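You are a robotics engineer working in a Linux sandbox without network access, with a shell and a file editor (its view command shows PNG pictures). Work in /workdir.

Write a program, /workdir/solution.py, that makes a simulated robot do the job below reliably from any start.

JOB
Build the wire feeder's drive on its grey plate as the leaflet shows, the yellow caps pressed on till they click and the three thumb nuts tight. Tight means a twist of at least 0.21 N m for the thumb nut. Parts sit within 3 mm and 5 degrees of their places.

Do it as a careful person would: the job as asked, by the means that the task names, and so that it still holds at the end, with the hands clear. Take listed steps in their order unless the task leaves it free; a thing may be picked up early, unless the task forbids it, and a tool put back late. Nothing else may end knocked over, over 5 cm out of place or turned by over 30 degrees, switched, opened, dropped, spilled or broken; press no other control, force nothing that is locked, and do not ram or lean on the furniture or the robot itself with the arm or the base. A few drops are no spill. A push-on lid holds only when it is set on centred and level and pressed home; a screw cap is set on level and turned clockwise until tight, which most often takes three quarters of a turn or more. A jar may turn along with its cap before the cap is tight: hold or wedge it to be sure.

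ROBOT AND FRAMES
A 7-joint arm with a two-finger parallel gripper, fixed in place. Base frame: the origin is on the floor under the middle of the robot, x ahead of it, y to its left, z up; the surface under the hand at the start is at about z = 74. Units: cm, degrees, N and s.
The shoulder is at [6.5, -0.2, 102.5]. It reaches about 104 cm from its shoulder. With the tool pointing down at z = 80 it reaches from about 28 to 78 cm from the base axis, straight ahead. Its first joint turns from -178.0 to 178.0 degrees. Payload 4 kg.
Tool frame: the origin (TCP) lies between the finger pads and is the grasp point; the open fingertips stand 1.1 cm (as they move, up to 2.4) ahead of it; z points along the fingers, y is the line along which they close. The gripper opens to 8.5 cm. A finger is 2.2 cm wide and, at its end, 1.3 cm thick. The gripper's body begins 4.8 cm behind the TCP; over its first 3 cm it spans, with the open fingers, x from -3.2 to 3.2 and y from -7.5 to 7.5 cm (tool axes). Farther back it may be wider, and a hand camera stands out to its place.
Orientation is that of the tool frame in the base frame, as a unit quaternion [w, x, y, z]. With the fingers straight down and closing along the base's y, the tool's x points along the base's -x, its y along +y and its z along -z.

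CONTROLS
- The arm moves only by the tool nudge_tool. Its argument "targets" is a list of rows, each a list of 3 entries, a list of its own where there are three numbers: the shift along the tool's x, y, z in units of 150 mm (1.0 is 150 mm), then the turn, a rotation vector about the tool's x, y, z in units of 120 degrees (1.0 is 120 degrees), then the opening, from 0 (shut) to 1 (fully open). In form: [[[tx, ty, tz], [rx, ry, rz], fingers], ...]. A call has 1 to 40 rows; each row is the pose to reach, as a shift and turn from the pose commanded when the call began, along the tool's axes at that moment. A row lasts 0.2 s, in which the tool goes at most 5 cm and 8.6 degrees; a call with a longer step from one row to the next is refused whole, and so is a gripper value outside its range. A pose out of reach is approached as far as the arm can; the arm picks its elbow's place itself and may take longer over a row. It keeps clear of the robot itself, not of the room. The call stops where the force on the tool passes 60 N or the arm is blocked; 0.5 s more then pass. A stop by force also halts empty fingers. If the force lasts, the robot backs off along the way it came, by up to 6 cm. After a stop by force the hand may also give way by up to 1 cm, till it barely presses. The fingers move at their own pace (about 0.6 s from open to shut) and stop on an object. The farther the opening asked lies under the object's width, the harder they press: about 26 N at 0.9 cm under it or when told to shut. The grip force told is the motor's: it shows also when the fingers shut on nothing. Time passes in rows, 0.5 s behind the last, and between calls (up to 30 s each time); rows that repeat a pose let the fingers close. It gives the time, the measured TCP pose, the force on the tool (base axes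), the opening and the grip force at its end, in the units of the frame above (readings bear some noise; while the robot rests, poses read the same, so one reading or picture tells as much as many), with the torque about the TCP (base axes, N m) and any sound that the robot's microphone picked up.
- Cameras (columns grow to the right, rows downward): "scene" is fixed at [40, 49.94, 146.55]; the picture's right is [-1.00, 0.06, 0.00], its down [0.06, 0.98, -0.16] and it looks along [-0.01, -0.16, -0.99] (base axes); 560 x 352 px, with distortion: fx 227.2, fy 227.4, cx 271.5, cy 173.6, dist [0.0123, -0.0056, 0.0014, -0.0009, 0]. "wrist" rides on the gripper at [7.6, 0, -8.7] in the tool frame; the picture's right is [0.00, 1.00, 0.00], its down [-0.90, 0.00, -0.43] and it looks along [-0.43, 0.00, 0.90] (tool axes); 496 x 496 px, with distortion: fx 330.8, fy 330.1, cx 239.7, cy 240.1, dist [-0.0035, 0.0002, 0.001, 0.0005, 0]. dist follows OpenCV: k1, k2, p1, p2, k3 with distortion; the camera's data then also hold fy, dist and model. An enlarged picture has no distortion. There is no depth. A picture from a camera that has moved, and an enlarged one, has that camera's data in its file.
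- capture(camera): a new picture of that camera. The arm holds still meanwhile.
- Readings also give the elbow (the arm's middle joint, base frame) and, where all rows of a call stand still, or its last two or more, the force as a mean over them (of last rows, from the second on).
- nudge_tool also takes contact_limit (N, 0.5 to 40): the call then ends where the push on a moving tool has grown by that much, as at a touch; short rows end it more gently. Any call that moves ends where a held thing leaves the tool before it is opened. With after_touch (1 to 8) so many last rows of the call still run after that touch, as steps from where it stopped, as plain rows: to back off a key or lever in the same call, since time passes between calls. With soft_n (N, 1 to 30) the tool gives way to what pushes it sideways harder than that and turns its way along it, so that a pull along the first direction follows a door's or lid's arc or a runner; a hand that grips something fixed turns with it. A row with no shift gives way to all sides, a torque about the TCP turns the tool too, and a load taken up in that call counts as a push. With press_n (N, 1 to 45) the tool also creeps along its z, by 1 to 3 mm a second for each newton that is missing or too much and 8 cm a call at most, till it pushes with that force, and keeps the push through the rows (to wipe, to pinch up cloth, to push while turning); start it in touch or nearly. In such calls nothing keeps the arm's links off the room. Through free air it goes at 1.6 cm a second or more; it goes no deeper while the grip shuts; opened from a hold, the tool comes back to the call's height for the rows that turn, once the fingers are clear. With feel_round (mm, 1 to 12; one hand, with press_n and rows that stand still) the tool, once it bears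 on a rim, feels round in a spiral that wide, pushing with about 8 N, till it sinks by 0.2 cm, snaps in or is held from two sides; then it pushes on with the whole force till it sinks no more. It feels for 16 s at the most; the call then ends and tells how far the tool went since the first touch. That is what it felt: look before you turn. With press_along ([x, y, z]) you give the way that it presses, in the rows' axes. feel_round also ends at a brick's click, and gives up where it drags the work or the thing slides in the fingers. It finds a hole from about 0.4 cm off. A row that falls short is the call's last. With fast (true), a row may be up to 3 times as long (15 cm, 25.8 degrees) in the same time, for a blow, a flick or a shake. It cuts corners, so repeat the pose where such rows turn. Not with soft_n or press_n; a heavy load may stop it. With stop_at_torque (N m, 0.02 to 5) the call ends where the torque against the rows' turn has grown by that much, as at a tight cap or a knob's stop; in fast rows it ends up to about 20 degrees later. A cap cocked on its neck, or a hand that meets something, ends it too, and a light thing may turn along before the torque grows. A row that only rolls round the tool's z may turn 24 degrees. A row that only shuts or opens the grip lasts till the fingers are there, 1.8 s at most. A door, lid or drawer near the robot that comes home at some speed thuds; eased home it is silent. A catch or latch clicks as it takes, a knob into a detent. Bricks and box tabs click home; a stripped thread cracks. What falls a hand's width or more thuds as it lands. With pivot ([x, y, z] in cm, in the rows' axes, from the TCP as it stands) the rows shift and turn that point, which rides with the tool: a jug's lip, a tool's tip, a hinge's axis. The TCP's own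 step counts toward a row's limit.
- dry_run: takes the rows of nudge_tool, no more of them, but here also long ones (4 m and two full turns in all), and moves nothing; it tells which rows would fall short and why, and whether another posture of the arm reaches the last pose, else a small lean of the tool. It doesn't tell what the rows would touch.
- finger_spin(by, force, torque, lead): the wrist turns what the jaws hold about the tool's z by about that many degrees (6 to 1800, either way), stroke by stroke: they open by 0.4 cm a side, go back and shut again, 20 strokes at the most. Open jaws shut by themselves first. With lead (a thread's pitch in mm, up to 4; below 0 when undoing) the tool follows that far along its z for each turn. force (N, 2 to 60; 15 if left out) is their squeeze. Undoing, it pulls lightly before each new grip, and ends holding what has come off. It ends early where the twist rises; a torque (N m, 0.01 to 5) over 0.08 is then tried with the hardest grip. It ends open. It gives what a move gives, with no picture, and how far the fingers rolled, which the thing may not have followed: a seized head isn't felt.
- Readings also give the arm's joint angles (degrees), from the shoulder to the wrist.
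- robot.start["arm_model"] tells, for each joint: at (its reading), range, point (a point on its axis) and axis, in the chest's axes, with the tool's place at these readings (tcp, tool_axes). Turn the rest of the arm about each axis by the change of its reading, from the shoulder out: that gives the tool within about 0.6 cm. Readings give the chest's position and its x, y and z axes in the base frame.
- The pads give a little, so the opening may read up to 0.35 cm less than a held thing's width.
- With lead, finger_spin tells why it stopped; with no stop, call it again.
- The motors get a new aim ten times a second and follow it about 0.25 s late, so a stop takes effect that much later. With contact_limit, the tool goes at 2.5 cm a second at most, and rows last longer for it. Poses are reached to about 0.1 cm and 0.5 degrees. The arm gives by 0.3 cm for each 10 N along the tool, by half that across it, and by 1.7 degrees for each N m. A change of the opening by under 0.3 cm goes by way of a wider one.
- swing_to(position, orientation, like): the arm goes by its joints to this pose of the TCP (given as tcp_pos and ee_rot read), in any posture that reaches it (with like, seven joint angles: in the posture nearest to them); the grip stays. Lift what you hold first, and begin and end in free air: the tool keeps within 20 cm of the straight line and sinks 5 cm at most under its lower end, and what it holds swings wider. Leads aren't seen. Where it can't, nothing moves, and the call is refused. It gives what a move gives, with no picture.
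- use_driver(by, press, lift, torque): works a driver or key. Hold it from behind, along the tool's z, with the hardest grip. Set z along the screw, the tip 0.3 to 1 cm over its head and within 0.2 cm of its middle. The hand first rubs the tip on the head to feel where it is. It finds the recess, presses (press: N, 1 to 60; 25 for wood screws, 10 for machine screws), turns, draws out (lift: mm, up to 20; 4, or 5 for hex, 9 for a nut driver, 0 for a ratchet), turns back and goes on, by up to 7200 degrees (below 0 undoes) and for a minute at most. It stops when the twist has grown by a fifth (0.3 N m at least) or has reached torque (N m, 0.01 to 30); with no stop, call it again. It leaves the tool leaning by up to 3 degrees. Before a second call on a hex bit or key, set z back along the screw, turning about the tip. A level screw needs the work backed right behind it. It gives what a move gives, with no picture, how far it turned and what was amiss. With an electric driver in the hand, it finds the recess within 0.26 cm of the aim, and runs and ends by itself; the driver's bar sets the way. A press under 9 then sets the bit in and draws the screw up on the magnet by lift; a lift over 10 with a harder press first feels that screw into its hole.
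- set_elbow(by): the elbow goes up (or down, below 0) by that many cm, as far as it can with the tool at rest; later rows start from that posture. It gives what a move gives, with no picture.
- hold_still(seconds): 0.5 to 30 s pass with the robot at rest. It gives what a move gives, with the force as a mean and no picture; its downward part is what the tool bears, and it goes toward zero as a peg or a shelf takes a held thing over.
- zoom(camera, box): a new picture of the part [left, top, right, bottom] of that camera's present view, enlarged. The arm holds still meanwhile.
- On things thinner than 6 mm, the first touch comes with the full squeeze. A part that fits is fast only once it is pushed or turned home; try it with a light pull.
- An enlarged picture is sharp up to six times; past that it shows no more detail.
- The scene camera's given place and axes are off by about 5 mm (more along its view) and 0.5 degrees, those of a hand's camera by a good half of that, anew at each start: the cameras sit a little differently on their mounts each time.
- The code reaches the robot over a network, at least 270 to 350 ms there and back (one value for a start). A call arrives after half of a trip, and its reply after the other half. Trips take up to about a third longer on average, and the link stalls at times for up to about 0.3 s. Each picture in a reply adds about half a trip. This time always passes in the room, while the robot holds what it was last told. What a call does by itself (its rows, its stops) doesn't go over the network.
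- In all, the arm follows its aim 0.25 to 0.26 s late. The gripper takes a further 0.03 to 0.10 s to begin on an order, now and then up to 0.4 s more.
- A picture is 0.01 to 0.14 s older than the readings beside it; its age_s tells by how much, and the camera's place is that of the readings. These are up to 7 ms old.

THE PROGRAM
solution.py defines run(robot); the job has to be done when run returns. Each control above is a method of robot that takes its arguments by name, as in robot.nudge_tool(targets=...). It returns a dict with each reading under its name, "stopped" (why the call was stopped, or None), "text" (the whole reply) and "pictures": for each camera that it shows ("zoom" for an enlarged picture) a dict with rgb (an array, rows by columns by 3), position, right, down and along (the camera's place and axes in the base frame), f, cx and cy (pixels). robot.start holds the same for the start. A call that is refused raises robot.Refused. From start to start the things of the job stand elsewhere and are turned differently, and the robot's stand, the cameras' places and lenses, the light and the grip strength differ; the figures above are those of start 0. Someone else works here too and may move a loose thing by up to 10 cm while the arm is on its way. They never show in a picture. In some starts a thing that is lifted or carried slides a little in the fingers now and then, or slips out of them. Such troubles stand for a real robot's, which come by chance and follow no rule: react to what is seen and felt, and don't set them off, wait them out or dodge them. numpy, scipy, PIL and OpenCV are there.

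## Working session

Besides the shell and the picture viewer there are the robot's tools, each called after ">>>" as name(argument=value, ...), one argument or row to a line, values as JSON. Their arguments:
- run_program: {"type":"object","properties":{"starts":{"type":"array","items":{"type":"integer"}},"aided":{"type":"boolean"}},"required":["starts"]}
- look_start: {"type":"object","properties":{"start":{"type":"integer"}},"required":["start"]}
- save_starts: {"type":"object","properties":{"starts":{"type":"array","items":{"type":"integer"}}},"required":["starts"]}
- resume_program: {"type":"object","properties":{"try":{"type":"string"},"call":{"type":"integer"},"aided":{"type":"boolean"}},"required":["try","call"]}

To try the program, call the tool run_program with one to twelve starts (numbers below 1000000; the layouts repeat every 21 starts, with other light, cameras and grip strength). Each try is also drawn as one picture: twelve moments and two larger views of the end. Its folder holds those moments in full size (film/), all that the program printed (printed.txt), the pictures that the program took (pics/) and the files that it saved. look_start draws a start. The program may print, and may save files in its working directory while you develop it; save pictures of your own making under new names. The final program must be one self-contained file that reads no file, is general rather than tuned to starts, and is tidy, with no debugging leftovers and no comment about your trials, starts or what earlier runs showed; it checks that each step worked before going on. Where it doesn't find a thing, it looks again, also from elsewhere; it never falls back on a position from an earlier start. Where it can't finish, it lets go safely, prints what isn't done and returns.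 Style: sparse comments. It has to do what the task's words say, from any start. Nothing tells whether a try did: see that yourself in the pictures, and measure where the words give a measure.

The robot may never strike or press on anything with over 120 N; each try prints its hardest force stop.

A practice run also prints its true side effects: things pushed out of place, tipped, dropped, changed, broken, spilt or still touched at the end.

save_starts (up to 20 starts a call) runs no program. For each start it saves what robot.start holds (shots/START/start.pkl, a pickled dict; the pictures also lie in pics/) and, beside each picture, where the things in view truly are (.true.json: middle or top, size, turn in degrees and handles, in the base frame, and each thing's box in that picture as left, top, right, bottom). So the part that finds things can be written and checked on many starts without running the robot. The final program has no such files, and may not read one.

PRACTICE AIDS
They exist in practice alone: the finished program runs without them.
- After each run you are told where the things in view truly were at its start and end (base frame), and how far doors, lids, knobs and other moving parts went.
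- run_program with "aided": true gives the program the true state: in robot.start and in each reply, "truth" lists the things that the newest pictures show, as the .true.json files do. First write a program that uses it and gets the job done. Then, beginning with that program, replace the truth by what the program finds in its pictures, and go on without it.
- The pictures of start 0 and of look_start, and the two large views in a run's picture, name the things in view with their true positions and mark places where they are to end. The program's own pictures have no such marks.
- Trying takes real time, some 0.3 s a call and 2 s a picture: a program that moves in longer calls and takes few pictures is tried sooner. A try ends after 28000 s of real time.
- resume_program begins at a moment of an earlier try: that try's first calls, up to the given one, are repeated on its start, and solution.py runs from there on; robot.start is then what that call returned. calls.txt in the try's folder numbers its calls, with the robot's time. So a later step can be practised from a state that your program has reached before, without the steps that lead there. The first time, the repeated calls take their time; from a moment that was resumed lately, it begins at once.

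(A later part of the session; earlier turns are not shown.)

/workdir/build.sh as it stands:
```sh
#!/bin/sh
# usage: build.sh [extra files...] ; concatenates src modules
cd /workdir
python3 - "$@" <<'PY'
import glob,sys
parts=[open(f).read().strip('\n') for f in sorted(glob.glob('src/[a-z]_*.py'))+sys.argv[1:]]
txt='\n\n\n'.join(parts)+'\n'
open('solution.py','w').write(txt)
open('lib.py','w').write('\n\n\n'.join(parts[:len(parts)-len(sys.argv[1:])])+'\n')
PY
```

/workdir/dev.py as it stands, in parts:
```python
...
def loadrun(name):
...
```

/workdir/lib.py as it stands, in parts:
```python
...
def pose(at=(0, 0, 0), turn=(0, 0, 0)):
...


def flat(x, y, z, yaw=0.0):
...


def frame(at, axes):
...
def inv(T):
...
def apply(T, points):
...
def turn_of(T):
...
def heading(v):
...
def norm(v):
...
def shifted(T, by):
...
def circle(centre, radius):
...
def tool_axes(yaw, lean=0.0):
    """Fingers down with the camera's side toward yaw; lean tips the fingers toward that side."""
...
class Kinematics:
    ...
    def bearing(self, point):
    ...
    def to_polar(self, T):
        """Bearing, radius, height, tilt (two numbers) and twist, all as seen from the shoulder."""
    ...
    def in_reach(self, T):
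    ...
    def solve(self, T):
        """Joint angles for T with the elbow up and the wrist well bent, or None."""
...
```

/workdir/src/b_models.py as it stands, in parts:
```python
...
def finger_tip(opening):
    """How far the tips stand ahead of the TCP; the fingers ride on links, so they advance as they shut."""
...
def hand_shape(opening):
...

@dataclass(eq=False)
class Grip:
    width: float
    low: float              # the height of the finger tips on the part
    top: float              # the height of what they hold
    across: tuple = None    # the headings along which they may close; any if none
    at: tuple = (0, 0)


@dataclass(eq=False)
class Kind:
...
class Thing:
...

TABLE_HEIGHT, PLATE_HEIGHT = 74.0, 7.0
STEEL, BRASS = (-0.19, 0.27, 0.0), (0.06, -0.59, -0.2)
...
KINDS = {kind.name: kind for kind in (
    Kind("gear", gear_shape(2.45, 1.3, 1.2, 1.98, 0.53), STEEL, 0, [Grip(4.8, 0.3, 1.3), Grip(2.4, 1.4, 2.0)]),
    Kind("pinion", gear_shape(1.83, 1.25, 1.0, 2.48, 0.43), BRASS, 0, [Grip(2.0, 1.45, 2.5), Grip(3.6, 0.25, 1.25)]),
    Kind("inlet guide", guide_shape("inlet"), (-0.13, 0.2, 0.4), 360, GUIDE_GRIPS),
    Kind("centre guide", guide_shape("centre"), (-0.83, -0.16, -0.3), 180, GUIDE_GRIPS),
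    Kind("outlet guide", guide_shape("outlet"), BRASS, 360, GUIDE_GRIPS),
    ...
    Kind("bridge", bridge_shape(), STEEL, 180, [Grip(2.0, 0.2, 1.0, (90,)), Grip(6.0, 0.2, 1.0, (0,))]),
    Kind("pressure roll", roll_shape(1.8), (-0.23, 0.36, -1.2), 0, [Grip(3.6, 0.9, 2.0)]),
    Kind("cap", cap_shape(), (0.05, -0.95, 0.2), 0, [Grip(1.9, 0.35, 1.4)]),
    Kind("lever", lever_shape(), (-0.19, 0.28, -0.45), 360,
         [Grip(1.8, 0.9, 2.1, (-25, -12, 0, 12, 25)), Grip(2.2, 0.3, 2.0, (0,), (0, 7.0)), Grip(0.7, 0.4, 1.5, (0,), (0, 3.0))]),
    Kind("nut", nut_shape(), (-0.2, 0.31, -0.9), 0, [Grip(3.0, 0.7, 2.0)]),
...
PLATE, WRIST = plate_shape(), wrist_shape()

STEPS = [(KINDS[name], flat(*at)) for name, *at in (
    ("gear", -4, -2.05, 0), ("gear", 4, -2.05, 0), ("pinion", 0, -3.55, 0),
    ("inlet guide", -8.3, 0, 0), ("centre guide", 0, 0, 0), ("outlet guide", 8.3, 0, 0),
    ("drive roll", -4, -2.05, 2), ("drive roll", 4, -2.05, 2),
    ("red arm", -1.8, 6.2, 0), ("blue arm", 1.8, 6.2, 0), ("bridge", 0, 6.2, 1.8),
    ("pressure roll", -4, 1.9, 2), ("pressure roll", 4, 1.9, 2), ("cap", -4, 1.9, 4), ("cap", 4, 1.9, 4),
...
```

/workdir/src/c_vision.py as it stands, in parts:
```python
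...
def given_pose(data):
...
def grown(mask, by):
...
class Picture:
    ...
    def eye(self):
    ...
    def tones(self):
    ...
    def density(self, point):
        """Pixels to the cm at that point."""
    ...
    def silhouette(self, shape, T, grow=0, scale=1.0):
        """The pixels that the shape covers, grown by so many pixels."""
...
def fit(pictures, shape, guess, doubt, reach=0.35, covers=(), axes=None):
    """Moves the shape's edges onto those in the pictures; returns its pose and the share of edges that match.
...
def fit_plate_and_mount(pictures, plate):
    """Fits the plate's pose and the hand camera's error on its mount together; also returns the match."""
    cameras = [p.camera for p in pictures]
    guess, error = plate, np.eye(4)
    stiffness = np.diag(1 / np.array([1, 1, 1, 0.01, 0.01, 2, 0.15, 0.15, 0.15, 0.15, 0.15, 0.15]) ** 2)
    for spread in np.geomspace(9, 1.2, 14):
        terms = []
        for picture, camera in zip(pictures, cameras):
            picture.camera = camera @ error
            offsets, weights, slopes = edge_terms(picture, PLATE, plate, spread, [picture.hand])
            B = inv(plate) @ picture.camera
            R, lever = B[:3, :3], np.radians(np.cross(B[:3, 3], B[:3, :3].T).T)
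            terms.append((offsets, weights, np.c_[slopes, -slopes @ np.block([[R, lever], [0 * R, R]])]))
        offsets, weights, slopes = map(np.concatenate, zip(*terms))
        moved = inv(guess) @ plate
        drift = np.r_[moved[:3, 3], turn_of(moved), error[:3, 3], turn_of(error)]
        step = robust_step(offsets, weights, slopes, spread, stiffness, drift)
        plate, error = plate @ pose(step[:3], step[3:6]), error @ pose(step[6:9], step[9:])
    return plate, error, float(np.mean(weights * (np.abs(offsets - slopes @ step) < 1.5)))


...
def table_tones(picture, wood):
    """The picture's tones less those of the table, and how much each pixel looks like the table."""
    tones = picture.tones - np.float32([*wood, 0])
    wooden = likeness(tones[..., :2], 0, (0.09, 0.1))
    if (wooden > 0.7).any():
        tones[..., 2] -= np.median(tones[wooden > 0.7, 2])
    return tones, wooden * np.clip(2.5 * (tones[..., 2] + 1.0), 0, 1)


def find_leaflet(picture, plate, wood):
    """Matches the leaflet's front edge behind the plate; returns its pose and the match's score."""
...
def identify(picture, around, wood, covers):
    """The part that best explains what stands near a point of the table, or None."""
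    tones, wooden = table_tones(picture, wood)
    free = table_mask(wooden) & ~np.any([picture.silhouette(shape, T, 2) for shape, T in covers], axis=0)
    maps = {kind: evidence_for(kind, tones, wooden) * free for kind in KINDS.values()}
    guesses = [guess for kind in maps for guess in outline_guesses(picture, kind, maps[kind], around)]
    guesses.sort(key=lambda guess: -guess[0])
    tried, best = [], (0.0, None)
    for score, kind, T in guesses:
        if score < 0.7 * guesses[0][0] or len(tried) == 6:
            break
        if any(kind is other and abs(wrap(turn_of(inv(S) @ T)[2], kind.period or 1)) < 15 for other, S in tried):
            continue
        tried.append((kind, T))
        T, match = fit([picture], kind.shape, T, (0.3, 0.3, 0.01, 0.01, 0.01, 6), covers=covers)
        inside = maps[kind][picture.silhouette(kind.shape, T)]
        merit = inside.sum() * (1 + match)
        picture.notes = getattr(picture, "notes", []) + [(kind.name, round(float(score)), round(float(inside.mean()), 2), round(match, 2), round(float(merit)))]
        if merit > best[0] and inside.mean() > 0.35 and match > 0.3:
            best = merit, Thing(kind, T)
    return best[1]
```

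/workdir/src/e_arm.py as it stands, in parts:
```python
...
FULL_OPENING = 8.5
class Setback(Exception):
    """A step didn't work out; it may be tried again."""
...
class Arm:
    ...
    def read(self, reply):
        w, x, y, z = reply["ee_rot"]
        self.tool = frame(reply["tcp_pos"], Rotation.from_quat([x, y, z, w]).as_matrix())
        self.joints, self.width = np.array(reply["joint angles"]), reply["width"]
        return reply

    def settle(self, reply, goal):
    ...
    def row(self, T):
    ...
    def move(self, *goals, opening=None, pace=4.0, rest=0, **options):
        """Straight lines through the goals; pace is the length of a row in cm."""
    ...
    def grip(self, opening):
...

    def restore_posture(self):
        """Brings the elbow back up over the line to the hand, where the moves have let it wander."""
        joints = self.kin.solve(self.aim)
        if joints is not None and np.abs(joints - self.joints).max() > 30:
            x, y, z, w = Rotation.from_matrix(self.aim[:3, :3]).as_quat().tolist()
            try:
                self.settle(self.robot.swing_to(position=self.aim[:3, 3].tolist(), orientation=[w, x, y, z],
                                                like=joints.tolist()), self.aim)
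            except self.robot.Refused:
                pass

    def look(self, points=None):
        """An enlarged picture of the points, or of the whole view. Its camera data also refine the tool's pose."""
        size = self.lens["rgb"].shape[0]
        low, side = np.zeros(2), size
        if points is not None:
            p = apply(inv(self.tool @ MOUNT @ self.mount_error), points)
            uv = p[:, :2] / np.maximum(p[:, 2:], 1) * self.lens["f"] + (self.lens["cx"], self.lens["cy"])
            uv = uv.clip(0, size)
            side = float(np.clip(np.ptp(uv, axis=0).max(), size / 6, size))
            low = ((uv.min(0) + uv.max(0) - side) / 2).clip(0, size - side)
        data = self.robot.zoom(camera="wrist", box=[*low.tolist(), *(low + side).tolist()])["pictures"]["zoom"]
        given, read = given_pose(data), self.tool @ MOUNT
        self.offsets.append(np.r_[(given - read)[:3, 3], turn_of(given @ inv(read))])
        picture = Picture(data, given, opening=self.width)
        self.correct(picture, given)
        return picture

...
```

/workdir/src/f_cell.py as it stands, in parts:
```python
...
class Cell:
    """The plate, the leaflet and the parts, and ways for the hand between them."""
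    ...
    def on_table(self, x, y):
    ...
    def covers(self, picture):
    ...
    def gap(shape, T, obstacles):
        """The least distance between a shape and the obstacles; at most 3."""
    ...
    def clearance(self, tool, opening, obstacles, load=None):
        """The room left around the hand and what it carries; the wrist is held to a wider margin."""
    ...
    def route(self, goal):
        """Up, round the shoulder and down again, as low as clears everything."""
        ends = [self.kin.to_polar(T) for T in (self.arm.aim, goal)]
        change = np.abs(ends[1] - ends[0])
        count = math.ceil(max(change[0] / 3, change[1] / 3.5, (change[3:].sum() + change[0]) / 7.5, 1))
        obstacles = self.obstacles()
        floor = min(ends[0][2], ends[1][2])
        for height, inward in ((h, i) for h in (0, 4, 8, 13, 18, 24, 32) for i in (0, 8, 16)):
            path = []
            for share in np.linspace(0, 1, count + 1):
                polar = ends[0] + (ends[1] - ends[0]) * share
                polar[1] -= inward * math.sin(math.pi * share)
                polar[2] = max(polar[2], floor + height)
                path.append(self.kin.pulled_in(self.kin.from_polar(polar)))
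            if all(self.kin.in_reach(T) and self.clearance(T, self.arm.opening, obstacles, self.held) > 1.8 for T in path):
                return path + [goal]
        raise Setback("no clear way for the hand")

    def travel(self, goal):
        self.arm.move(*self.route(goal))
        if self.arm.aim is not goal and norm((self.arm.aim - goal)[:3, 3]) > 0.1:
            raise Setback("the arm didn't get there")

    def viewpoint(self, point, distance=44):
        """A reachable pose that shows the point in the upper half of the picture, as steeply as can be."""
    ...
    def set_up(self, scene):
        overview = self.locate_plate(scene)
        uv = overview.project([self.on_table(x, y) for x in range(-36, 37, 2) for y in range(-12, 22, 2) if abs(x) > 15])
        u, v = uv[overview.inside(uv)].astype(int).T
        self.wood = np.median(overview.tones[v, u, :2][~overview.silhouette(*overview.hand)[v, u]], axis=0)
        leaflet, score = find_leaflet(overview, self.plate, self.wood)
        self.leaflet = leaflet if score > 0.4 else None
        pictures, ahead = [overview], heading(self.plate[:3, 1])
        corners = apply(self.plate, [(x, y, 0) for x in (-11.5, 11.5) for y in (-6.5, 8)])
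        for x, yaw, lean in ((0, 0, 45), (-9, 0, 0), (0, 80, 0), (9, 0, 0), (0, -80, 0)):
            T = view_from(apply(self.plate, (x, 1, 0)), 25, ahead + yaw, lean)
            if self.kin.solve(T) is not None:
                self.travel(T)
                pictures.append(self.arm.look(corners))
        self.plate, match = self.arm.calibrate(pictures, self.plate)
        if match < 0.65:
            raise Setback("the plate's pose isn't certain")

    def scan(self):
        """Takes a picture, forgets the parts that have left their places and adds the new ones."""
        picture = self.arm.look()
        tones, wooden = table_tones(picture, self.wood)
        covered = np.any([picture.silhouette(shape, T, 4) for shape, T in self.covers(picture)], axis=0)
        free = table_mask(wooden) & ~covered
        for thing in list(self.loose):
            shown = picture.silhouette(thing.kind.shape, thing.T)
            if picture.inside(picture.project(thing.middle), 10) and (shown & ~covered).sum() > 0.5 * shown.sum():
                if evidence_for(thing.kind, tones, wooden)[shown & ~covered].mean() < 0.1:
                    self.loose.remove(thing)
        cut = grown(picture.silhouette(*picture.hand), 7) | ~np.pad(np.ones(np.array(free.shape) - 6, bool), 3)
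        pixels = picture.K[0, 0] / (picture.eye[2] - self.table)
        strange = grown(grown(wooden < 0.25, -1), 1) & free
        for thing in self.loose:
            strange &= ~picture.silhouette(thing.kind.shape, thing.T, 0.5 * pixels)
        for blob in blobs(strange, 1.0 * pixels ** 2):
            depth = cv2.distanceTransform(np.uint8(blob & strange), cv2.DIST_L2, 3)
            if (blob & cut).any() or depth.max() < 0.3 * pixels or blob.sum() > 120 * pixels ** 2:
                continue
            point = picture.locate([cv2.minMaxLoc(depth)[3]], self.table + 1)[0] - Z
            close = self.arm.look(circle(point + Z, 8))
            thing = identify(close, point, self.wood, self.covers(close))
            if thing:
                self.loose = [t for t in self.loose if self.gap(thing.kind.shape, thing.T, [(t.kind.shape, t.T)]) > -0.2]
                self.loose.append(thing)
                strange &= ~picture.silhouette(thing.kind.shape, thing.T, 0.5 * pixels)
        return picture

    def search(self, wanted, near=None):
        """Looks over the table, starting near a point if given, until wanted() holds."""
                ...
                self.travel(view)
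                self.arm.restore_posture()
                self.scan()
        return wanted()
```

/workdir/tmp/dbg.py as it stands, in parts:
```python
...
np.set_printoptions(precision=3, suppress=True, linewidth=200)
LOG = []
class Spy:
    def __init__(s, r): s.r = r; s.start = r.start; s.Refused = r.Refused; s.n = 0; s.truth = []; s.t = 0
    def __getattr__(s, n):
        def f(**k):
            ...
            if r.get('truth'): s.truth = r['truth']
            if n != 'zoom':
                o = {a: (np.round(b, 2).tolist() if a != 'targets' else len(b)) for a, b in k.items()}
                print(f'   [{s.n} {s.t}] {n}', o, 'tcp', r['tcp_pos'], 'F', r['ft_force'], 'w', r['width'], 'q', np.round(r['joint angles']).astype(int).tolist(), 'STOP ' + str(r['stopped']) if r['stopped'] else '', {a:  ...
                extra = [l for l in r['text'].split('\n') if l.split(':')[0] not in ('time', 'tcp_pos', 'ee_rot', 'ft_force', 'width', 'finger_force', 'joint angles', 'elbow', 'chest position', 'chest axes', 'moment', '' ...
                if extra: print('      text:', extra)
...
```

View /workdir/tmp/a.png

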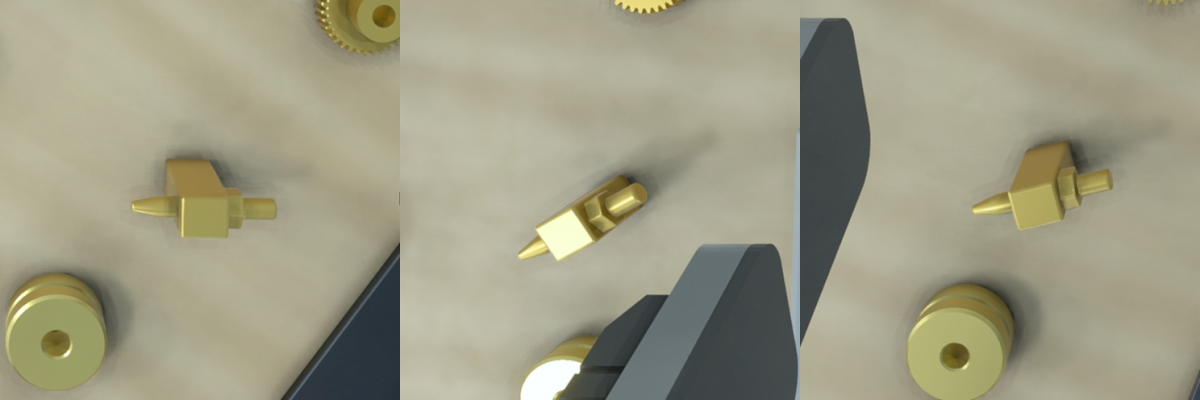

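```bash
cd /workdir
python3 - <<'E'
s=open('src/c_vision.py').read()
s=s.replace('''    return tones, wooden * np.clip(2.5 * (tones[..., 2] + 1.0), 0, 1)
''','''    glare = (picture.rgb[..., 1] > 247) | (tones[..., 2] > 0.5)
    return tones, wooden * np.clip(2.5 * (tones[..., 2] + 1.0), 0, 1) * ~glare
''')
s=s.replace('''        inside = maps[kind][picture.silhouette(kind.shape, T)]
        merit = inside.sum() * (1 + match)
''','''        shown = picture.silhouette(kind.shape, T)
        inside, rim = maps[kind][shown], grown(shown, 0.3 * picture.density(around)) & ~shown & free
        merit = inside.sum() * (1 + match)
''')
s=s.replace("if merit > best[0] and inside.mean() > 0.35 and match > 0.3:","if merit > best[0] and inside.mean() > 0.3 and match > 0.35 and wooden[rim].sum() > 0.45 * rim.sum():")
s=s.replace("round(match, 2), round(float(merit)))]","round(match, 2), round(float(merit)), round(float(wooden[rim].mean()), 2))]")
s=s.replace("[1, 1, 1, 0.01, 0.01, 2, 0.15, 0.15, 0.15, 0.15, 0.15, 0.15]","[1, 1, 1, 0.01, 0.01, 2] + [0.4] * 6")
open('src/c_vision.py','w').write(s)

s=open('src/e_arm.py').read()
a=s.index('    def restore_posture'); b=s.index('    def look(')
s=s[:a]+'''    def can_follow(self, path):
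        rows = [self.row(T) for T in path[::-math.ceil(len(path) / 40)][::-1]]
        return "fall short" not in self.robot.dry_run(targets=rows)["text"]

    def raise_elbow(self):
        if abs(self.joints[2]) > 25:
            self.settle(self.robot.set_elbow(by=20), self.aim)

'''+s[b:]
open('src/e_arm.py','w').write(s)

s=open('src/f_cell.py').read()
s=s.replace('''                return path + [goal]
        raise''','''                if self.arm.can_follow(path + [goal]):
                    return path[:1] * 3 + path[1:] + path[-1:] * 2 + [goal]
        raise''')
s=s.replace('''        self.arm.move(*self.route(goal))
        if self.arm.aim is not goal and norm((self.arm.aim - goal)[:3, 3]) > 0.1:
            raise Setback("the arm didn't get there")
''','''        self.arm.move(*self.route(goal))
        if norm((self.arm.aim - goal)[:3, 3]) > 0.01:
            raise Setback("the arm didn't get there")
        self.arm.raise_elbow()
''')
s=s.replace("                self.arm.restore_posture()\n","")
s=s.replace('''[t for t in self.loose if self.gap(thing.kind.shape, thing.T, [(t.kind.shape, t.T)]) > -0.2]''','''[t for t in self.loose if norm((t.middle - thing.middle)[:2]) > 1.8
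                              and self.gap(thing.kind.shape, thing.T, [(t.kind.shape, t.T)]) > -0.15]''')
s=s.replace('''        if match < 0.65:
            raise Setback("the plate's pose isn't certain")
''','''        if match < 0.65:
            raise Setback("the plate's pose isn't certain")
        leaflet, score = find_leaflet(overview, self.plate, self.wood)
        self.leaflet = leaflet if score > 0.4 else None
''')
open('src/f_cell.py','w').write(s)

s=open('src/b_models.py').read()
a=s.index('STEPS = [')
s=s[:a]+'''STEPS = [Step(KINDS[name], flat(x, y, z), entry) for name, x, y, z, entry in (
    ("gear", -4, -2.05, 0, 5.3), ("gear", 4, -2.05, 0, 5.3), ("pinion", 0, -3.55, 0, 2.45),
    ("inlet guide", -8.3, 0, 0, 1.0), ("centre guide", 0, 0, 0, 1.0), ("outlet guide", 8.3, 0, 0, 1.0),
    ("drive roll", -4, -2.05, 2, 3.3), ("drive roll", 4, -2.05, 2, 3.3),
    ("red arm", -1.8, 6.2, 0, 2.55), ("blue arm", 1.8, 6.2, 0, 2.55), ("bridge", 0, 6.2, 1.8, 2.4),
    ("pressure roll", -4, 1.9, 2, 3.0), ("pressure roll", 4, 1.9, 2, 3.0),
    ("cap", -4, 1.9, 4, 1.0), ("cap", 4, 1.9, 4, 1.0),
    ("lever", -8.8, 2.8, 0, 2.4), ("lever", 8.8, 2.8, 0, 2.4),
    ("nut", -4, -2.05, 4, 1.3), ("nut", 4, -2.05, 4, 1.3), ("nut", 0, 6.2, 2.8, 1.4),
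)]
'''
s=s.replace('''TABLE_HEIGHT, PLATE_HEIGHT =''','''@dataclass(eq=False)
class Step:
    kind: Kind
    place: np.ndarray   # in the plate's frame
    depth: float        # how far it goes down its pin or pocket


TABLE_HEIGHT, PLATE_HEIGHT =''')
s=s.replace("Step(KINDS[name], flat(x, y, z), entry) for name, x, y, z, entry in","Step(KINDS[name], flat(x, y, z), depth) for name, x, y, z, depth in")
open('src/b_models.py','w').write(s)
E
cat > src/g_plan.py <<'E'
# ---------------------------------------------------------------- grasps

STAND_OFF = 9.0
RELEASE = 0.6


@dataclass(eq=False)
class Grasp:
    grip: Grip
    hold: np.ndarray    # the tool's pose on the part
    opening: float
    final: bool         # whether the part can be fitted from it


def hold_on(grip, yaw, lean=0.0, roll=0.0):
    """The tool's pose on a part, with the pads' touching area centred on the grip's place; None if too little touches."""
    R = tool_axes(yaw, lean) @ pose(turn=(roll, 0, 0))
    pad = apply(R, [(x, 0, finger_tip(grip.width) - z) for x in np.linspace(-1.1, 1.1, 9) for z in np.linspace(0, 3.6, 25)])
    height = grip.low + abs(math.sin(math.radians(roll))) * (grip.width / 2 + 1.0) - pad[:, 2].min()
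    touching = pad[pad[:, 2] + height < grip.top]
    if len(touching) < 10:
        return None
    return shifted(R, (*(grip.at - touching.mean(0)[:2]), height))


def headings(grip):
    return range(0, 360, 15) if grip.across is None else [a + side for a in grip.across for side in (-90, 90)]


def backed(T, by):
    return T @ pose((0, 0, -by))


class Planner:
    def __init__(self, cell):
        self.cell, self.kin = cell, cell.kin

    def twist(self, T):
        return abs(self.kin.to_polar(T)[5])

    def room(self, tool, opening, obstacles, load, way):
        """The least room around the hand as it comes and goes along way, or below zero where it can't reach."""
        if self.twist(tool) > 155 or not all(self.kin.in_reach(shifted(tool, way * k)) for k in (0, STAND_OFF)):
            return -1.0
        least = 3.0
        for k in (0, 1.5, 3.5, 6, STAND_OFF):
            T = shifted(tool, way * k)
            least = min(least, self.cell.clearance(T, opening, obstacles))
            if load and k and least > 0:
                least = min(least, 0.25 + self.cell.gap(load.kind.shape, T @ load.T, obstacles))
            if least < 0:
                break
        return least

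    def seating(self, step, hold, width):
        """The part's pose in its place, turned so that the hand has the most room, and that turn's merit."""
        obstacles, best = self.cell.obstacles(), (None, -np.inf)
        for yaw in np.arange(0, 360, step.kind.period or 10):
            place = self.cell.plate @ step.place @ flat(0, 0, 0, yaw)
            room = self.room(place @ hold, width + RELEASE, obstacles, None, Z)
            merit = min(room, 0.55) - 0.001 * self.twist(place @ hold)
            if room > 0.12 and merit > best[1]:
                best = place, merit
        return best

    def options(self, thing, grip, tilts, final):
        obstacles = self.cell.obstacles(without=thing)
        for hold in (hold_on(grip, yaw, *tilt) for tilt in tilts for yaw in headings(grip)):
            if hold is None:
                continue
            tool, load = thing.T @ hold, Thing(thing.kind, inv(hold))
            for opening in (min(FULL_OPENING, grip.width + 1.6), grip.width + 0.8):
                room = self.room(tool, opening, obstacles, load, -tool[:3, 2])
                if room > 0.25 and self.cell.clearance(tool, opening, [(thing.kind.shape, thing.T)]) > 0.1:
                    merit = min(room, 1.0) + 0.5 * (opening - grip.width) - 0.003 * self.twist(tool)
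                    if self.kin.solve(tool) is not None:
                        yield merit, Grasp(grip, hold, opening, final)
                    break

    def final_grasp(self, thing, step):
        ranked = []
        for merit, grasp in self.options(thing, thing.kind.grips[0], [(0, 0)], True):
            ranked.append((merit + (3 * self.seating(step, grasp.hold, grasp.grip.width)[1] if thing.kind.period else 0), grasp))
        merit, grasp = max(ranked, key=lambda pair: pair[0], default=(-np.inf, None))
        return grasp if merit > -np.inf else None

    def fetching_grasp(self, thing):
        """Any grasp, as upright as can be."""
        for tilts in ([(0, 0)], *([(lean, 0), (-lean, 0)] for lean in (15, 25, 35, 45, 55)),
                      *([(lean, side * roll) for lean in (0, 20, -20, 40, -40) for side in (-1, 1)] for roll in (12, 22, 32))):
            ranked = [(merit - 0.3 * k, grasp) for k, grip in enumerate(thing.kind.grips)
                      for merit, grasp in self.options(thing, grip, tilts, False)]
            if ranked:
                return max(ranked, key=lambda pair: pair[0])[1]
        return None

    def resting_place(self, step, width):
        """A free place on the table where the held part can be set down and taken again for fitting."""
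        cell, held = self.cell, self.cell.held
        obstacles = cell.obstacles()
        spots = [cell.on_table(side * x, y) for side in (-1, 1) for x in range(20, 46, 3) for y in range(-9, 22, 3)]
        spots.sort(key=lambda spot: norm(spot - cell.arm.aim[:3, 3]) + 3 * abs(norm((spot - self.kin.shoulder)[:2]) - 50))
        for margin in (2.9, 1.5):
            for spot in spots:
                base = self.kin.bearing(spot) - heading(inv(held.T)[:3, 0])
                for yaw in (0, 45, -45, 90, -90, 135, -135):
                    thing = Thing(held.kind, flat(*spot, base + yaw) @ pose(-held.kind.shape.middle * (1, 1, 0)))
                    if cell.gap(thing.kind.shape, thing.T, obstacles) < margin:
                        continue
                    tool = thing.T @ inv(held.T)
                    if self.room(tool, width + 1.2, obstacles, None, Z) > 0.8 and self.final_grasp(thing, step):
                        return thing.T
        raise Setback("no room to set the part down")
E
cat > src/h_job.py <<'E'
# ---------------------------------------------------------------- the job

def note(*words):
    pass


class Fitter:
    def __init__(self, robot):
        self.robot, self.arm = robot, Arm(robot)
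        self.cell = Cell(self.arm)
        self.plan = Planner(self.cell)

    def find(self, kind, near=None):
        cell = self.cell
        if not cell.search(lambda: any(t.kind is kind for t in cell.loose), near):
            raise Setback(f"no {kind.name} was found")
        return min((t for t in cell.loose if t.kind is kind), key=lambda t: norm(t.middle - cell.plate[:3, 3]))

    def pick(self, step):
        """Takes up a part for this step; returns the grasp."""
        cell, arm = self.cell, self.arm
        thing = self.find(step.kind)
        for _ in range(5):
            grasp = self.plan.final_grasp(thing, step) or self.plan.fetching_grasp(thing)
            if grasp is None:
                raise Setback(f"the {step.kind.name} can't be grasped where it lies")
            note("grasp", step.kind.name, thing.T[:3, 3], grasp.final, grasp.opening, cell.kin.to_polar(thing.T @ grasp.hold))
            arm.opening = grasp.opening
            cell.travel(backed(thing.T @ grasp.hold, STAND_OFF))
            picture = cell.scan()
            if thing not in cell.loose:
                thing = self.find(step.kind, thing.middle)
                continue
            T, match = fit([picture], step.kind.shape, thing.T, (0.3, 0.3, 0.01, 0.01, 0.01, 4 if step.kind.period else 0.01), 0.3, cell.covers(picture))
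            note("close look", (T - thing.T)[:3, 3], turn_of(inv(thing.T) @ T), match)
            if match < 0.35:
                cell.loose.remove(thing)
                cell.scan()
                thing = self.find(step.kind, thing.middle)
                continue
            thing.T = T
            tool = T @ grasp.hold
            if self.plan.room(tool, grasp.opening, cell.obstacles(thing), None, -tool[:3, 2]) > 0.15:
                break
        else:
            raise Setback(f"the {step.kind.name} wasn't where it was looked for")
        arm.move(backed(tool, 6.5))
        if arm.move(tool, contact_limit=5)["stopped"]:
            arm.move(backed(tool, STAND_OFF))
            raise Setback("the fingers met something")
        arm.grip(grasp.grip.width - 1.3)
        note("width", arm.width, grasp.grip.width)
        if abs(arm.width - grasp.grip.width) > 0.5:
            arm.grip(grasp.opening)
            arm.move(backed(tool, STAND_OFF))
            cell.loose.remove(thing)
            raise Setback("the fingers missed the part")
        cell.loose.remove(thing)
        cell.held = Thing(thing.kind, inv(arm.tool) @ thing.T)
        cell.held.T[1, 3] = inv(grasp.hold)[1, 3]
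        self.feel_held()
        arm.move(backed(tool, 1), backed(tool, STAND_OFF), pace=2)
        return grasp

    def feel_held(self):
        """Finds how the part sits in the fingers; returns the picture's tool pose."""
        held, arm = self.cell.held, self.arm
        picture = arm.look(apply(arm.tool @ held.T, held.kind.shape.middle + 1.25 * (held.kind.shape.corners - held.kind.shape.middle)))
        guess, axes = picture.tool @ held.T, picture.tool[:3, :3]
        spin = 2 if held.kind.period else 0.01
        T, match = fit([picture], held.kind.shape, guess, (0.1, 0.05, 0.01, 0.1, 0.3, spin), 0.25, [picture.hand], axes)
        F, free = fit([picture], held.kind.shape, guess, (0.3, 0.05, 0.3, 0.5, 3, spin), 0.5, [picture.hand], axes)
        for name, S, m in (("firm", T, match), ("free", F, free)):
            note("held", name, (S - guess)[:3, 3] @ axes, turn_of(S @ inv(guess)) @ axes, round(m, 2))
        picture.log.update(kind=held.kind.name, guess=guess, T=T)
        held.T = inv(picture.tool) @ (F if free > match + 0.08 else T)
        if max(match, free) < 0.3 or arm.width < arm.opening + 0.5:
            self.cell.held = None
            raise Setback("the part left the fingers")
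        return picture.tool

    def set_down(self, step):
        cell, arm = self.cell, self.arm
        width = arm.width
        place = self.plan.resting_place(step, width)
        cell.travel(shifted(place @ inv(cell.held.T), 6 * Z))
        self.feel_held()
        tool = place @ inv(cell.held.T)
        arm.move(shifted(tool, 1.5 * Z))
        arm.move(shifted(tool, -0.4 * Z), contact_limit=3, pace=0.3)
        cell.loose.append(Thing(cell.held.kind, place))
        cell.held = None
        arm.grip(width + 1.2)
        arm.move(shifted(arm.aim, STAND_OFF * Z))

    def line_up(self, place):
        """The aim at which the held part would be at place."""
        tool = self.feel_held()
        held = self.cell.held
        wanted = place @ inv(held.T)
        if not held.kind.period:
            wanted = place @ flat(0, 0, 0, turn_of(inv(place) @ tool @ held.T)[2]) @ inv(held.T)
        off = inv(place) @ tool @ held.T
        note("off", off[:3, 3], turn_of(off), "lag", (tool - self.arm.aim)[:3, 3])
        return frame(self.arm.aim[:3, 3] + (wanted - tool)[:3, 3], (wanted @ inv(tool) @ self.arm.aim)[:3, :3])

    def insert(self, step):
        cell, arm = self.cell, self.arm
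        width = arm.width
        place, _ = self.plan.seating(step, inv(cell.held.T), width)
        if place is None:
            raise Setback("no room for the hand")
        cell.travel(shifted(place @ inv(cell.held.T), (step.depth + 2.0) * Z))
        seat = self.line_up(place)
        arm.move(shifted(seat, (step.depth + 1.2) * Z), shifted(seat, (step.depth + 0.4) * Z), pace=0.4)
        seat = self.line_up(place)
        arm.move(shifted(seat, (step.depth + 0.15) * Z), shifted(seat, -0.3 * Z), contact_limit=5, pace=0.3)
        note("short", (arm.tool - seat)[:3, 3])
        if arm.tool[2, 3] - seat[2, 3] > 0.2 and step.kind.name not in ("cap", "nut"):
            self.line_up(place)
            arm.move(arm.aim, rest=2, press_n=10, feel_round=3)
            note("short", (arm.tool - seat)[:3, 3])
        if step.kind.name == "cap":
            arm.move(arm.aim, rest=8, press_n=25)
            note("short", (arm.tool - seat)[:3, 3])
        self.line_up(place)
        if step.kind.name == "nut":
            return
        cell.held = None
        arm.grip(width + RELEASE)
        arm.move(shifted(arm.aim, 3 * Z), shifted(arm.aim, 10 * Z), pace=2)
        picture = arm.look(circle(apply(place, step.kind.shape.middle), step.kind.shape.radius + 1))
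        T, match = fit([picture], step.kind.shape, place, (0.1, 0.1, 0.3, 0.5, 0.5, 2), 0.3, cell.covers(picture))
        picture.log.update(kind=step.kind.name, guess=place, T=T, placed=True)
        note("placed", (inv(place) @ T)[:3, 3], turn_of(inv(place) @ T), match)
        cell.fitted.append(Thing(step.kind, place))

    def fit_part(self, step):
        for _ in range(5):
            try:
                if self.pick(step).final:
                    return self.insert(step)
                self.set_down(step)
            except Setback as setback:
                note("SETBACK", setback)
                if self.cell.held:
                    raise
                self.arm.move(shifted(self.arm.aim, 5 * Z), opening=FULL_OPENING)
E
python3 - <<'E'
s=open('/workdir/tmp/dbg.py').read()
s=s.replace("LOG = []\n","LOG = []\nDEBUG = open('debug.txt', 'w')\ndef note(*w): print(*w, file=DEBUG, flush=True)\n")
s=s.replace("            if n != 'zoom':\n","            if n == 'dry_run':\n                if 'short' in r['text']: note('   dry', r['text'])\n            elif n != 'zoom':\n")
s=s.replace("print(f'   [","note(f'   [").replace("'moment')} or '')","'moment', \"joints allow a turn about the tool's z of\")} or '')")
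a=s.index("                extra = [l"); b=s.index("            return r\n")
s=s[:a]+s[b:]
s+='''
def dump(c, robot):
    pickle.dump(dict(log=LOG, plate=c.plate, leaflet=c.leaflet, wood=c.wood, loose=[(t.kind.name, t.T) for t in c.loose], start={k: v for k, v in robot.start.items() if k != 'pictures'}), open('log.pkl', 'wb'))
'''
open('/workdir/tmp/dbg.py','w').write(s)
E
cat > tmp/exp.py <<'E'
def run(robot):
    robot = Spy(robot)
    f = Fitter(robot); c = f.cell
    sc = robot.start['pictures']['scene']
    try:
        c.set_up(Picture(sc, given_pose(sc)))
        note('plate', c.plate[:3, 3], turn_of(c.plate), f.arm.mount_error[:3, 3], turn_of(f.arm.mount_error))
        c.search(lambda: all(sum(t.kind is k for t in c.loose) >= sum(k is s.kind for s in STEPS) for k in KINDS.values()))
        for step in STEPS[:17]:
            note('=== STEP', step.kind.name, robot.t)
            f.fit_part(step)
    finally:
        dump(c, robot)
E
./build.sh tmp/dbg.py tmp/exp.py
cat > tmp/t9.py <<'E'
exec(open('/workdir/dev.py').read())
import types
for name in ('010_start7','010_start16','010_start1','010_start4'):
    d,pics=loadrun(name)
    arm=types.SimpleNamespace(kin=Kinematics(d['start']),aim=np.eye(4))
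    c=Cell(arm); c.plate,c.leaflet=d['plate'],d['leaflet']; c.loose=[Thing(KINDS[k],T) for k,T in d['loose']]
    if name=='010_start1': del c.loose[14]
    pl=Planner(c); print(name)
    for step in STEPS:
        t0=time.time()
        th=min((t for t in c.loose if t.kind is step.kind),key=lambda t:norm(t.middle-c.plate[:3,3]))
        g=pl.final_grasp(th,step) or pl.fetching_grasp(th)
        c.loose.remove(th)
        if g is None: print('  NO GRASP',step.kind.name,c.kin.to_polar(th.T)[:2]); continue
        s=''
        if not g.final:
            c.held=Thing(th.kind,inv(g.hold)); arm.aim=th.T@g.hold; s='FETCH %s'%c.kin.to_polar(arm.aim).round(0)
            th=Thing(th.kind,pl.resting_place(step,g.grip.width)); c.held=None; g=pl.final_grasp(th,step); s+=' -> %s'%(inv(c.plate)@th.T)[:2,3]
        place,merit=pl.seating(step,g.hold,g.grip.width)
        if name=='010_start7' or s or place is None: print('  ',step.kind.name,s,'seat',None if place is None else (round(heading((inv(c.plate)@place@g.hold)[:3,0])),round(pl.room(place@g.hold,g.grip.width+RELEASE,c.obstacles(),None,Z),2)),round(time.time()-t0,1))
        c.fitted.append(Thing(step.kind,c.plate@step.place))
E
python3 tmp/t9.py
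```

```text
010_start7
   gear  seat (170, np.float64(0.41)) 0.7
   gear FETCH [ 92.  80.  77.  -0. -15.  -2.] -> [-29.  -9.] seat (160, np.float64(0.41)) 1.1
   pinion  seat (175, np.float64(0.32)) 1.2
   inlet guide  seat (180, np.float64(0.57)) 0.2
   centre guide FETCH [100.  72.  79.  -0. -15.  -1.] -> [-20.  -6.] seat (180, np.float64(0.45)) 0.4
   outlet guide  seat (180, np.float64(0.57)) 0.1
   drive roll  seat (180, np.float64(0.3)) 0.6
   drive roll FETCH [ 76.  89.  77.  -1. -35.  -1.] -> [-20.  -6.] seat (180, np.float64(0.3)) 1.3
   red arm  seat (0, np.float64(0.38)) 0.2
   blue arm FETCH [11. 73. 77. 13. -7. 62.] -> [40.313 -7.039] seat (0, np.float64(0.38)) 0.4
   bridge  seat (180, np.float64(0.3)) 0.3
   pressure roll  seat None 1.1
   pressure roll  seat None 0.5
   cap  seat (105, np.float64(0.38)) 1.1
   cap  seat (100, np.float64(0.38)) 0.8Traceback (most recent call last):
  File "/workdir/tmp/t9.py", line 18, in <module>
    th=Thing(th.kind,pl.resting_place(step,g.grip.width)); c.held=None; g=pl.final_grasp(th,step); s+=' -> %s'%(inv(c.plate)@th.T)[:2,3]
                     ~~~~~~~~~~~~~~~~^^^^^^^^^^^^^^^^^^^
  File "/workdir/lib.py", line 1100, in resting_place
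    raise Setback("no room to set the part down")
lib.Setback: no room to set the part down
```

```bash
cd /workdir && python3 - <<'E'
s=open('src/b_models.py').read()
s=s.replace('''    at: tuple = (0, 0)

''','''    at: tuple = (0, 0)
    aside: float = 0.0      # how far the pads are off its middle, along the tool's x

''')
s=s.replace("[Grip(3.6, 0.9, 2.0)]","[Grip(3.6, 0.9, 2.0, aside=0.4)]")
s=s.replace("Grip(1.8, 0.9, 2.1, (-25, -12, 0, 12, 25))","Grip(1.8, 1.15, 2.1, (-24, -12, 0, 12, 24))")
open('src/b_models.py','w').write(s)
s=open('src/g_plan.py').read()
s=s.replace("return shifted(R, (*(grip.at - touching.mean(0)[:2]), height))","return shifted(R, (*(grip.at - touching.mean(0)[:2]), height)) @ pose((grip.aside * (lean == 0), 0, 0))")
open('src/g_plan.py','w').write(s)
E
./build.sh tmp/dbg.py tmp/exp.py
cat > tmp/t10.py <<'E'
exec(open('/workdir/dev.py').read())
fitted=[]
for step in STEPS:
    obs=[(PLATE,np.eye(4))]+fitted; g=step.kind.grips[0]
    out={}
    for yaw in headings(g):
        hold=hold_on(g,yaw); T=step.place@hold
        out[yaw]=round(float(min(Cell.gap(hand_shape(round(g.width+RELEASE,1)),shifted(T,k*Z),obs) for k in (0,1.5))),2)
    print(step.kind.name,{k:v for k,v in out.items() if (k<=180 or g.across or g.aside) and v>-0.1})
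    fitted.append((step.kind.shape,step.place))
E
python3 tmp/t10.py
```

```text
gear {0: 0.41, 15: 0.41, 30: 0.11, 150: -0.05, 165: 0.41, 180: 0.41}
gear {0: 0.41, 15: 0.41, 30: -0.05, 150: 0.11, 165: 0.41, 180: 0.41}
pinion {0: 0.46, 15: 0.18, 30: 0.18, 45: 0.18, 60: 0.18, 75: 0.18, 90: 0.18, 105: 0.18, 120: 0.18, 135: 0.18, 150: 0.18, 165: 0.18, 180: 0.46}
inlet guide {0: 0.57, 180: 0.57}
centre guide {0: 0.45, 180: 0.45}
outlet guide {0: 0.57, 180: 0.57}
drive roll {0: 0.3, 15: -0.01, 90: 0.17, 165: -0.09, 180: 0.3}
drive roll {0: 0.3, 15: -0.09, 90: 0.17, 165: -0.01, 180: 0.3}
red arm {0: 0.38, 180: 0.38}
blue arm {0: 0.38, 180: 0.38}
bridge {0: 0.3, 180: 0.3}
pressure roll {75: -0.04, 90: 0.42, 105: 0.12}
pressure roll {75: 0.12, 90: 0.42, 105: -0.04}
cap {0: 0.38, 15: 0.38, 30: 0.38, 45: 0.38, 60: 0.38, 75: 0.38, 90: 0.38, 105: 0.38, 120: 0.38, 135: 0.38, 150: 0.38, 165: 0.38, 180: 0.38}
cap {0: 0.38, 15: 0.38, 30: 0.38, 45: 0.38, 60: 0.38, 75: 0.38, 90: 0.38, 105: 0.38, 120: 0.38, 135: 0.38, 150: 0.38, 165: 0.38, 180: 0.38}
lever {-114: 0.09, 66: 0.1, -102: 0.18, 78: 0.18, -90: 0.12, 90: 0.13, -78: 0.08, 102: 0.08, -66: -0.06, 114: -0.06}
lever {-114: 0.18, 66: 0.18, -102: 0.08, 78: 0.08, -90: 0.12, 90: 0.13, -78: 0.18, 102: 0.18, -66: 0.09, 114: 0.1}
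nut {0: -0.02, 30: 0.03, 45: 0.73, 60: 0.76, 75: 0.76, 90: 0.76, 105: 0.76, 120: 0.76, 135: 0.73, 150: 0.03, 180: -0.02}
nut {0: -0.02, 30: 0.03, 45: 0.73, 60: 0.76, 75: 0.76, 90: 0.76, 105: 0.76, 120: 0.76, 135: 0.73, 150: 0.03, 180: -0.02}
nut {0: 0.8, 15: 0.74, 30: 0.74, 45: 0.74, 60: 0.74, 75: 0.74, 90: 0.74, 105: 0.74, 120: 0.74, 135: 0.74, 150: 0.74, 165: 0.74, 180: 0.8}
```

```bash
cd /workdir && sed -i 's/Grip(1.8, 1.15, 2.1, (-24, -12, 0, 12, 24))/Grip(1.8, 1.3, 2.1, (-15, 0, 15))/' src/b_models.py && ./build.sh tmp/dbg.py tmp/exp.py && python3 tmp/t9.py | tail -32
```

```text
   drive roll FETCH [ 76.  89.  77.  -1. -35.  -1.] -> [-20.  -6.] seat (180, np.float64(0.3)) 1.2
   red arm  seat (0, np.float64(0.38)) 0.2
   blue arm FETCH [11. 73. 77. 13. -7. 62.] -> [40.313 -7.039] seat (0, np.float64(0.38)) 0.4
   bridge  seat (180, np.float64(0.3)) 0.3
   pressure roll  seat (90, np.float64(0.42)) 1.4
   pressure roll  seat (90, np.float64(0.42)) 0.6
   cap  seat (105, np.float64(0.38)) 1.1
   cap  seat (100, np.float64(0.38)) 0.8
   lever  seat (75, np.float64(0.27)) 0.2
   lever  seat (105, np.float64(0.27)) 0.2
   nut  seat (105, np.float64(0.76)) 1.3
   nut FETCH [ 71.  71.  77.   1. -15.   4.] -> [-20.  -6.] seat (95, np.float64(0.76)) 1.4
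   nut  seat (100, np.float64(0.74)) 1.1
010_start16
   gear FETCH [ 69.  87.  78. -28. -35. -39.] -> [-26.  -9.] seat (165, np.float64(0.41)) 1.4
  NO GRASP inlet guide [64.528 56.429]
   drive roll FETCH [ 91.  75.  77.  -0. -15.  -1.] -> [-23.  -6.] seat (180, np.float64(0.3)) 1.0
   bridge FETCH [ 35.  61.  76.  -0.   0. -68.] -> [23.  0.] seat (180, np.float64(0.3)) 0.7
   cap FETCH [ 28.  74.  77.   1. -15.   2.] -> [23.  0.] seat (90, np.float64(0.38)) 1.3
   lever FETCH [ 22.  81.  78.  16. -19.  41.] -> [23.356  3.939] seat (105, np.float64(0.27)) 0.3
010_start1
   gear FETCH [ 77.  76.  77.  -1. -15.  -2.] -> [-29.  -9.] seat (165, np.float64(0.41)) 1.2
   inlet guide FETCH [ 70.  76.  79. -33. -13. -69.] -> [-26.034  -9.094] seat (0, np.float64(0.57)) 0.2
   pressure roll FETCH [ 50.  37.  78. -27. -23. 130.] -> [23.  0.] seat (90, np.float64(0.42)) 5.4
   cap FETCH [ 26.  74.  77.   1. -15.   4.] -> [23.  0.] seat (90, np.float64(0.38)) 1.4
010_start4
   gear FETCH [ 84.  77.  77.   2. -15.   6.] -> [-20.   0.] seat (160, np.float64(0.41)) 1.6
  NO GRASP inlet guide [57.926 39.393]
   centre guide FETCH [ 73.  80.  79.  15. -20.  38.] -> [-23.  -3.] seat (180, np.float64(0.45)) 0.3
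  NO GRASP blue arm [49.167 38.3  ]
   cap FETCH [ 17.  79.  77.  -1. -15.  -2.] -> [26. -3.] seat (85, np.float64(0.38)) 1.2
   nut FETCH [ 69.  75.  77.   1. -15.   6.] -> [-23.  -3.] seat (95, np.float64(0.74)) 1.6
```

>>> run_program(
  starts=[2,7],
)

```text
start 2: the program crashed; ended at 744 s after 391 calls; force stops 0; side effects: fd cap1 is still touched; picture: runs/012_start2/film.png
truly, at the start (base frame, cm): brass pinion middle [46.6, 57.0, 75.3], turned 148.0 degrees; drive gear middle [32.1, 30.8, 75.0], turned -119.0 degrees; grooved drive roll middle [23.9, 69.1, 75.0], turned -15.0 degrees; drive gear middle [35.2, 68.7, 75.0], turned -76.0 degrees; grooved drive roll middle [26.7, 52.9, 75.0], turned 14.0 degrees; inlet guide middle [15.5, 50.7, 76.0], turned 40.0 degrees; centre guide middle [8.0, 71.2, 76.0], turned 0.0 degrees; outlet guide middle [32.3, 56.8, 76.0], turned 1.0 degrees; pressure arm middle [49.0, 18.0, 76.5], turned 41.0 degrees; pressure roll middle [75.7, 20.3, 75.0], turned -62.0 degrees; tension lever middle [59.1, 26.7, 75.1], turned 60.0 degrees; pressure arm middle [59.2, 12.7, 76.5], turned -9.0 degrees; pressure roll middle [39.4, 21.6, 75.0], turned -83.0 degrees; tension lever middle [77.6, 6.2, 75.1], turned -117.0 degrees; pivot bridge middle [70.8, 35.4, 74.5], turned -81.0 degrees; retaining cap middle [70.6, 24.3, 74.8], turned 5.0 degrees
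truly, at the end (base frame, cm): brass pinion middle [39.8, 34.7, 82.3], turned -138.0 degrees; drive gear middle [38.0, 38.6, 82.0], turned -24.0 degrees; grooved drive roll middle [43.6, 32.9, 84.0], turned -139.0 degrees; drive gear middle [43.6, 33.0, 82.0], turned -160.0 degrees; grooved drive roll middle [37.9, 38.6, 84.0], turned 79.0 degrees; inlet guide middle [36.5, 43.1, 83.0], turned -45.0 degrees; centre guide middle [42.2, 37.3, 83.0], turned 135.0 degrees; outlet guide middle [48.2, 31.3, 83.0], turned -45.0 degrees; pressure arm middle [41.3, 43.9, 83.5], turned -45.0 degrees; pressure roll middle [46.3, 35.8, 84.0], turned -35.0 degrees; tension lever middle [59.1, 26.7, 75.1], turned 60.0 degrees; pressure arm middle [48.8, 36.3, 83.5], turned -45.0 degrees; pressure roll middle [40.8, 41.5, 84.0], turned -68.0 degrees; tension lever middle [77.6, 6.2, 75.1], turned -117.0 degrees; pivot bridge middle [46.7, 41.6, 83.4], turned -45.0 degrees; retaining cap middle [70.6, 24.3, 74.8], turned 5.0 degrees
Traceback (most recent call last):
  File "solution.py", line 1294, in run
    f.fit_part(step)
    ~~~~~~~~~~^^^^^^
  File "solution.py", line 1245, in fit_part
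    return self.insert(step)
           ~~~~~~~~~~~^^^^^^
  File "solution.py", line 1215, in insert
    raise Setback("no room for the hand")
<run_path>.Setback: no room for the hand

start 7: the program crashed; ended at 1378 s after 734 calls; force stops 0; side effects: fd cap1 is still touched; picture: runs/012_start7/film.png
truly, at the start (base frame, cm): brass pinion middle [41.2, 52.6, 75.3], turned -155.0 degrees; drive gear middle [3.8, 80.0, 75.0], turned -5.0 degrees; grooved drive roll middle [27.7, 87.6, 75.0], turned -170.0 degrees; drive gear middle [0.6, 58.8, 75.0], turned 167.0 degrees; grooved drive roll middle [8.1, 47.9, 75.0], turned 31.0 degrees; inlet guide middle [29.8, 24.1, 76.0], turned -167.0 degrees; centre guide middle [-6.5, 71.0, 76.0], turned -81.0 degrees; outlet guide middle [15.8, 67.5, 76.0], turned -68.0 degrees; pressure arm middle [44.4, 20.7, 76.5], turned -34.0 degrees; pressure roll middle [23.5, 34.5, 75.0], turned -161.0 degrees; tension lever middle [59.3, 34.4, 75.1], turned -54.0 degrees; pressure arm middle [79.1, 14.5, 76.5], turned -17.0 degrees; pressure roll middle [56.4, 21.0, 75.0], turned -180.0 degrees; tension lever middle [60.4, 9.9, 75.1], turned -129.0 degrees; pivot bridge middle [51.6, 38.2, 74.5], turned 176.0 degrees; retaining cap middle [55.6, 42.3, 74.8], turned -175.0 degrees
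truly, at the end (base frame, cm): brass pinion middle [41.3, 52.5, 75.3], turned -154.0 degrees; drive gear middle [33.0, 36.5, 82.0], turned 19.0 degrees; grooved drive roll middle [27.4, 42.2, 84.0], turned 134.0 degrees; drive gear middle [27.3, 42.1, 82.0], turned -159.0 degrees; grooved drive roll middle [33.0, 36.5, 84.0], turned -33.0 degrees; inlet guide middle [25.8, 46.6, 83.0], turned -45.0 degrees; centre guide middle [10.3, 55.8, 74.8], turned -136.0 degrees; outlet guide middle [37.5, 34.9, 83.0], turned -45.0 degrees; pressure arm middle [30.7, 47.4, 83.5], turned -45.0 degrees; pressure roll middle [30.2, 45.0, 84.0], turned 23.0 degrees; tension lever middle [59.3, 34.4, 75.1], turned -54.0 degrees; pressure arm middle [38.2, 39.8, 83.5], turned -45.0 degrees; pressure roll middle [35.8, 39.3, 84.0], turned -155.0 degrees; tension lever middle [60.4, 9.9, 75.1], turned -129.0 degrees; pivot bridge middle [36.0, 45.2, 83.4], turned -45.0 degrees; retaining cap middle [30.2, 45.0, 85.8], turned -163.0 degrees
Traceback (most recent call last):
  File "solution.py", line 1294, in run
    f.fit_part(step)
    ~~~~~~~~~~^^^^^^
  File "solution.py", line 1245, in fit_part
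    return self.insert(step)
           ~~~~~~~~~~~^^^^^^
  File "solution.py", line 1215, in insert
    raise Setback("no room for the hand")
<run_path>.Setback: no room for the hand
```

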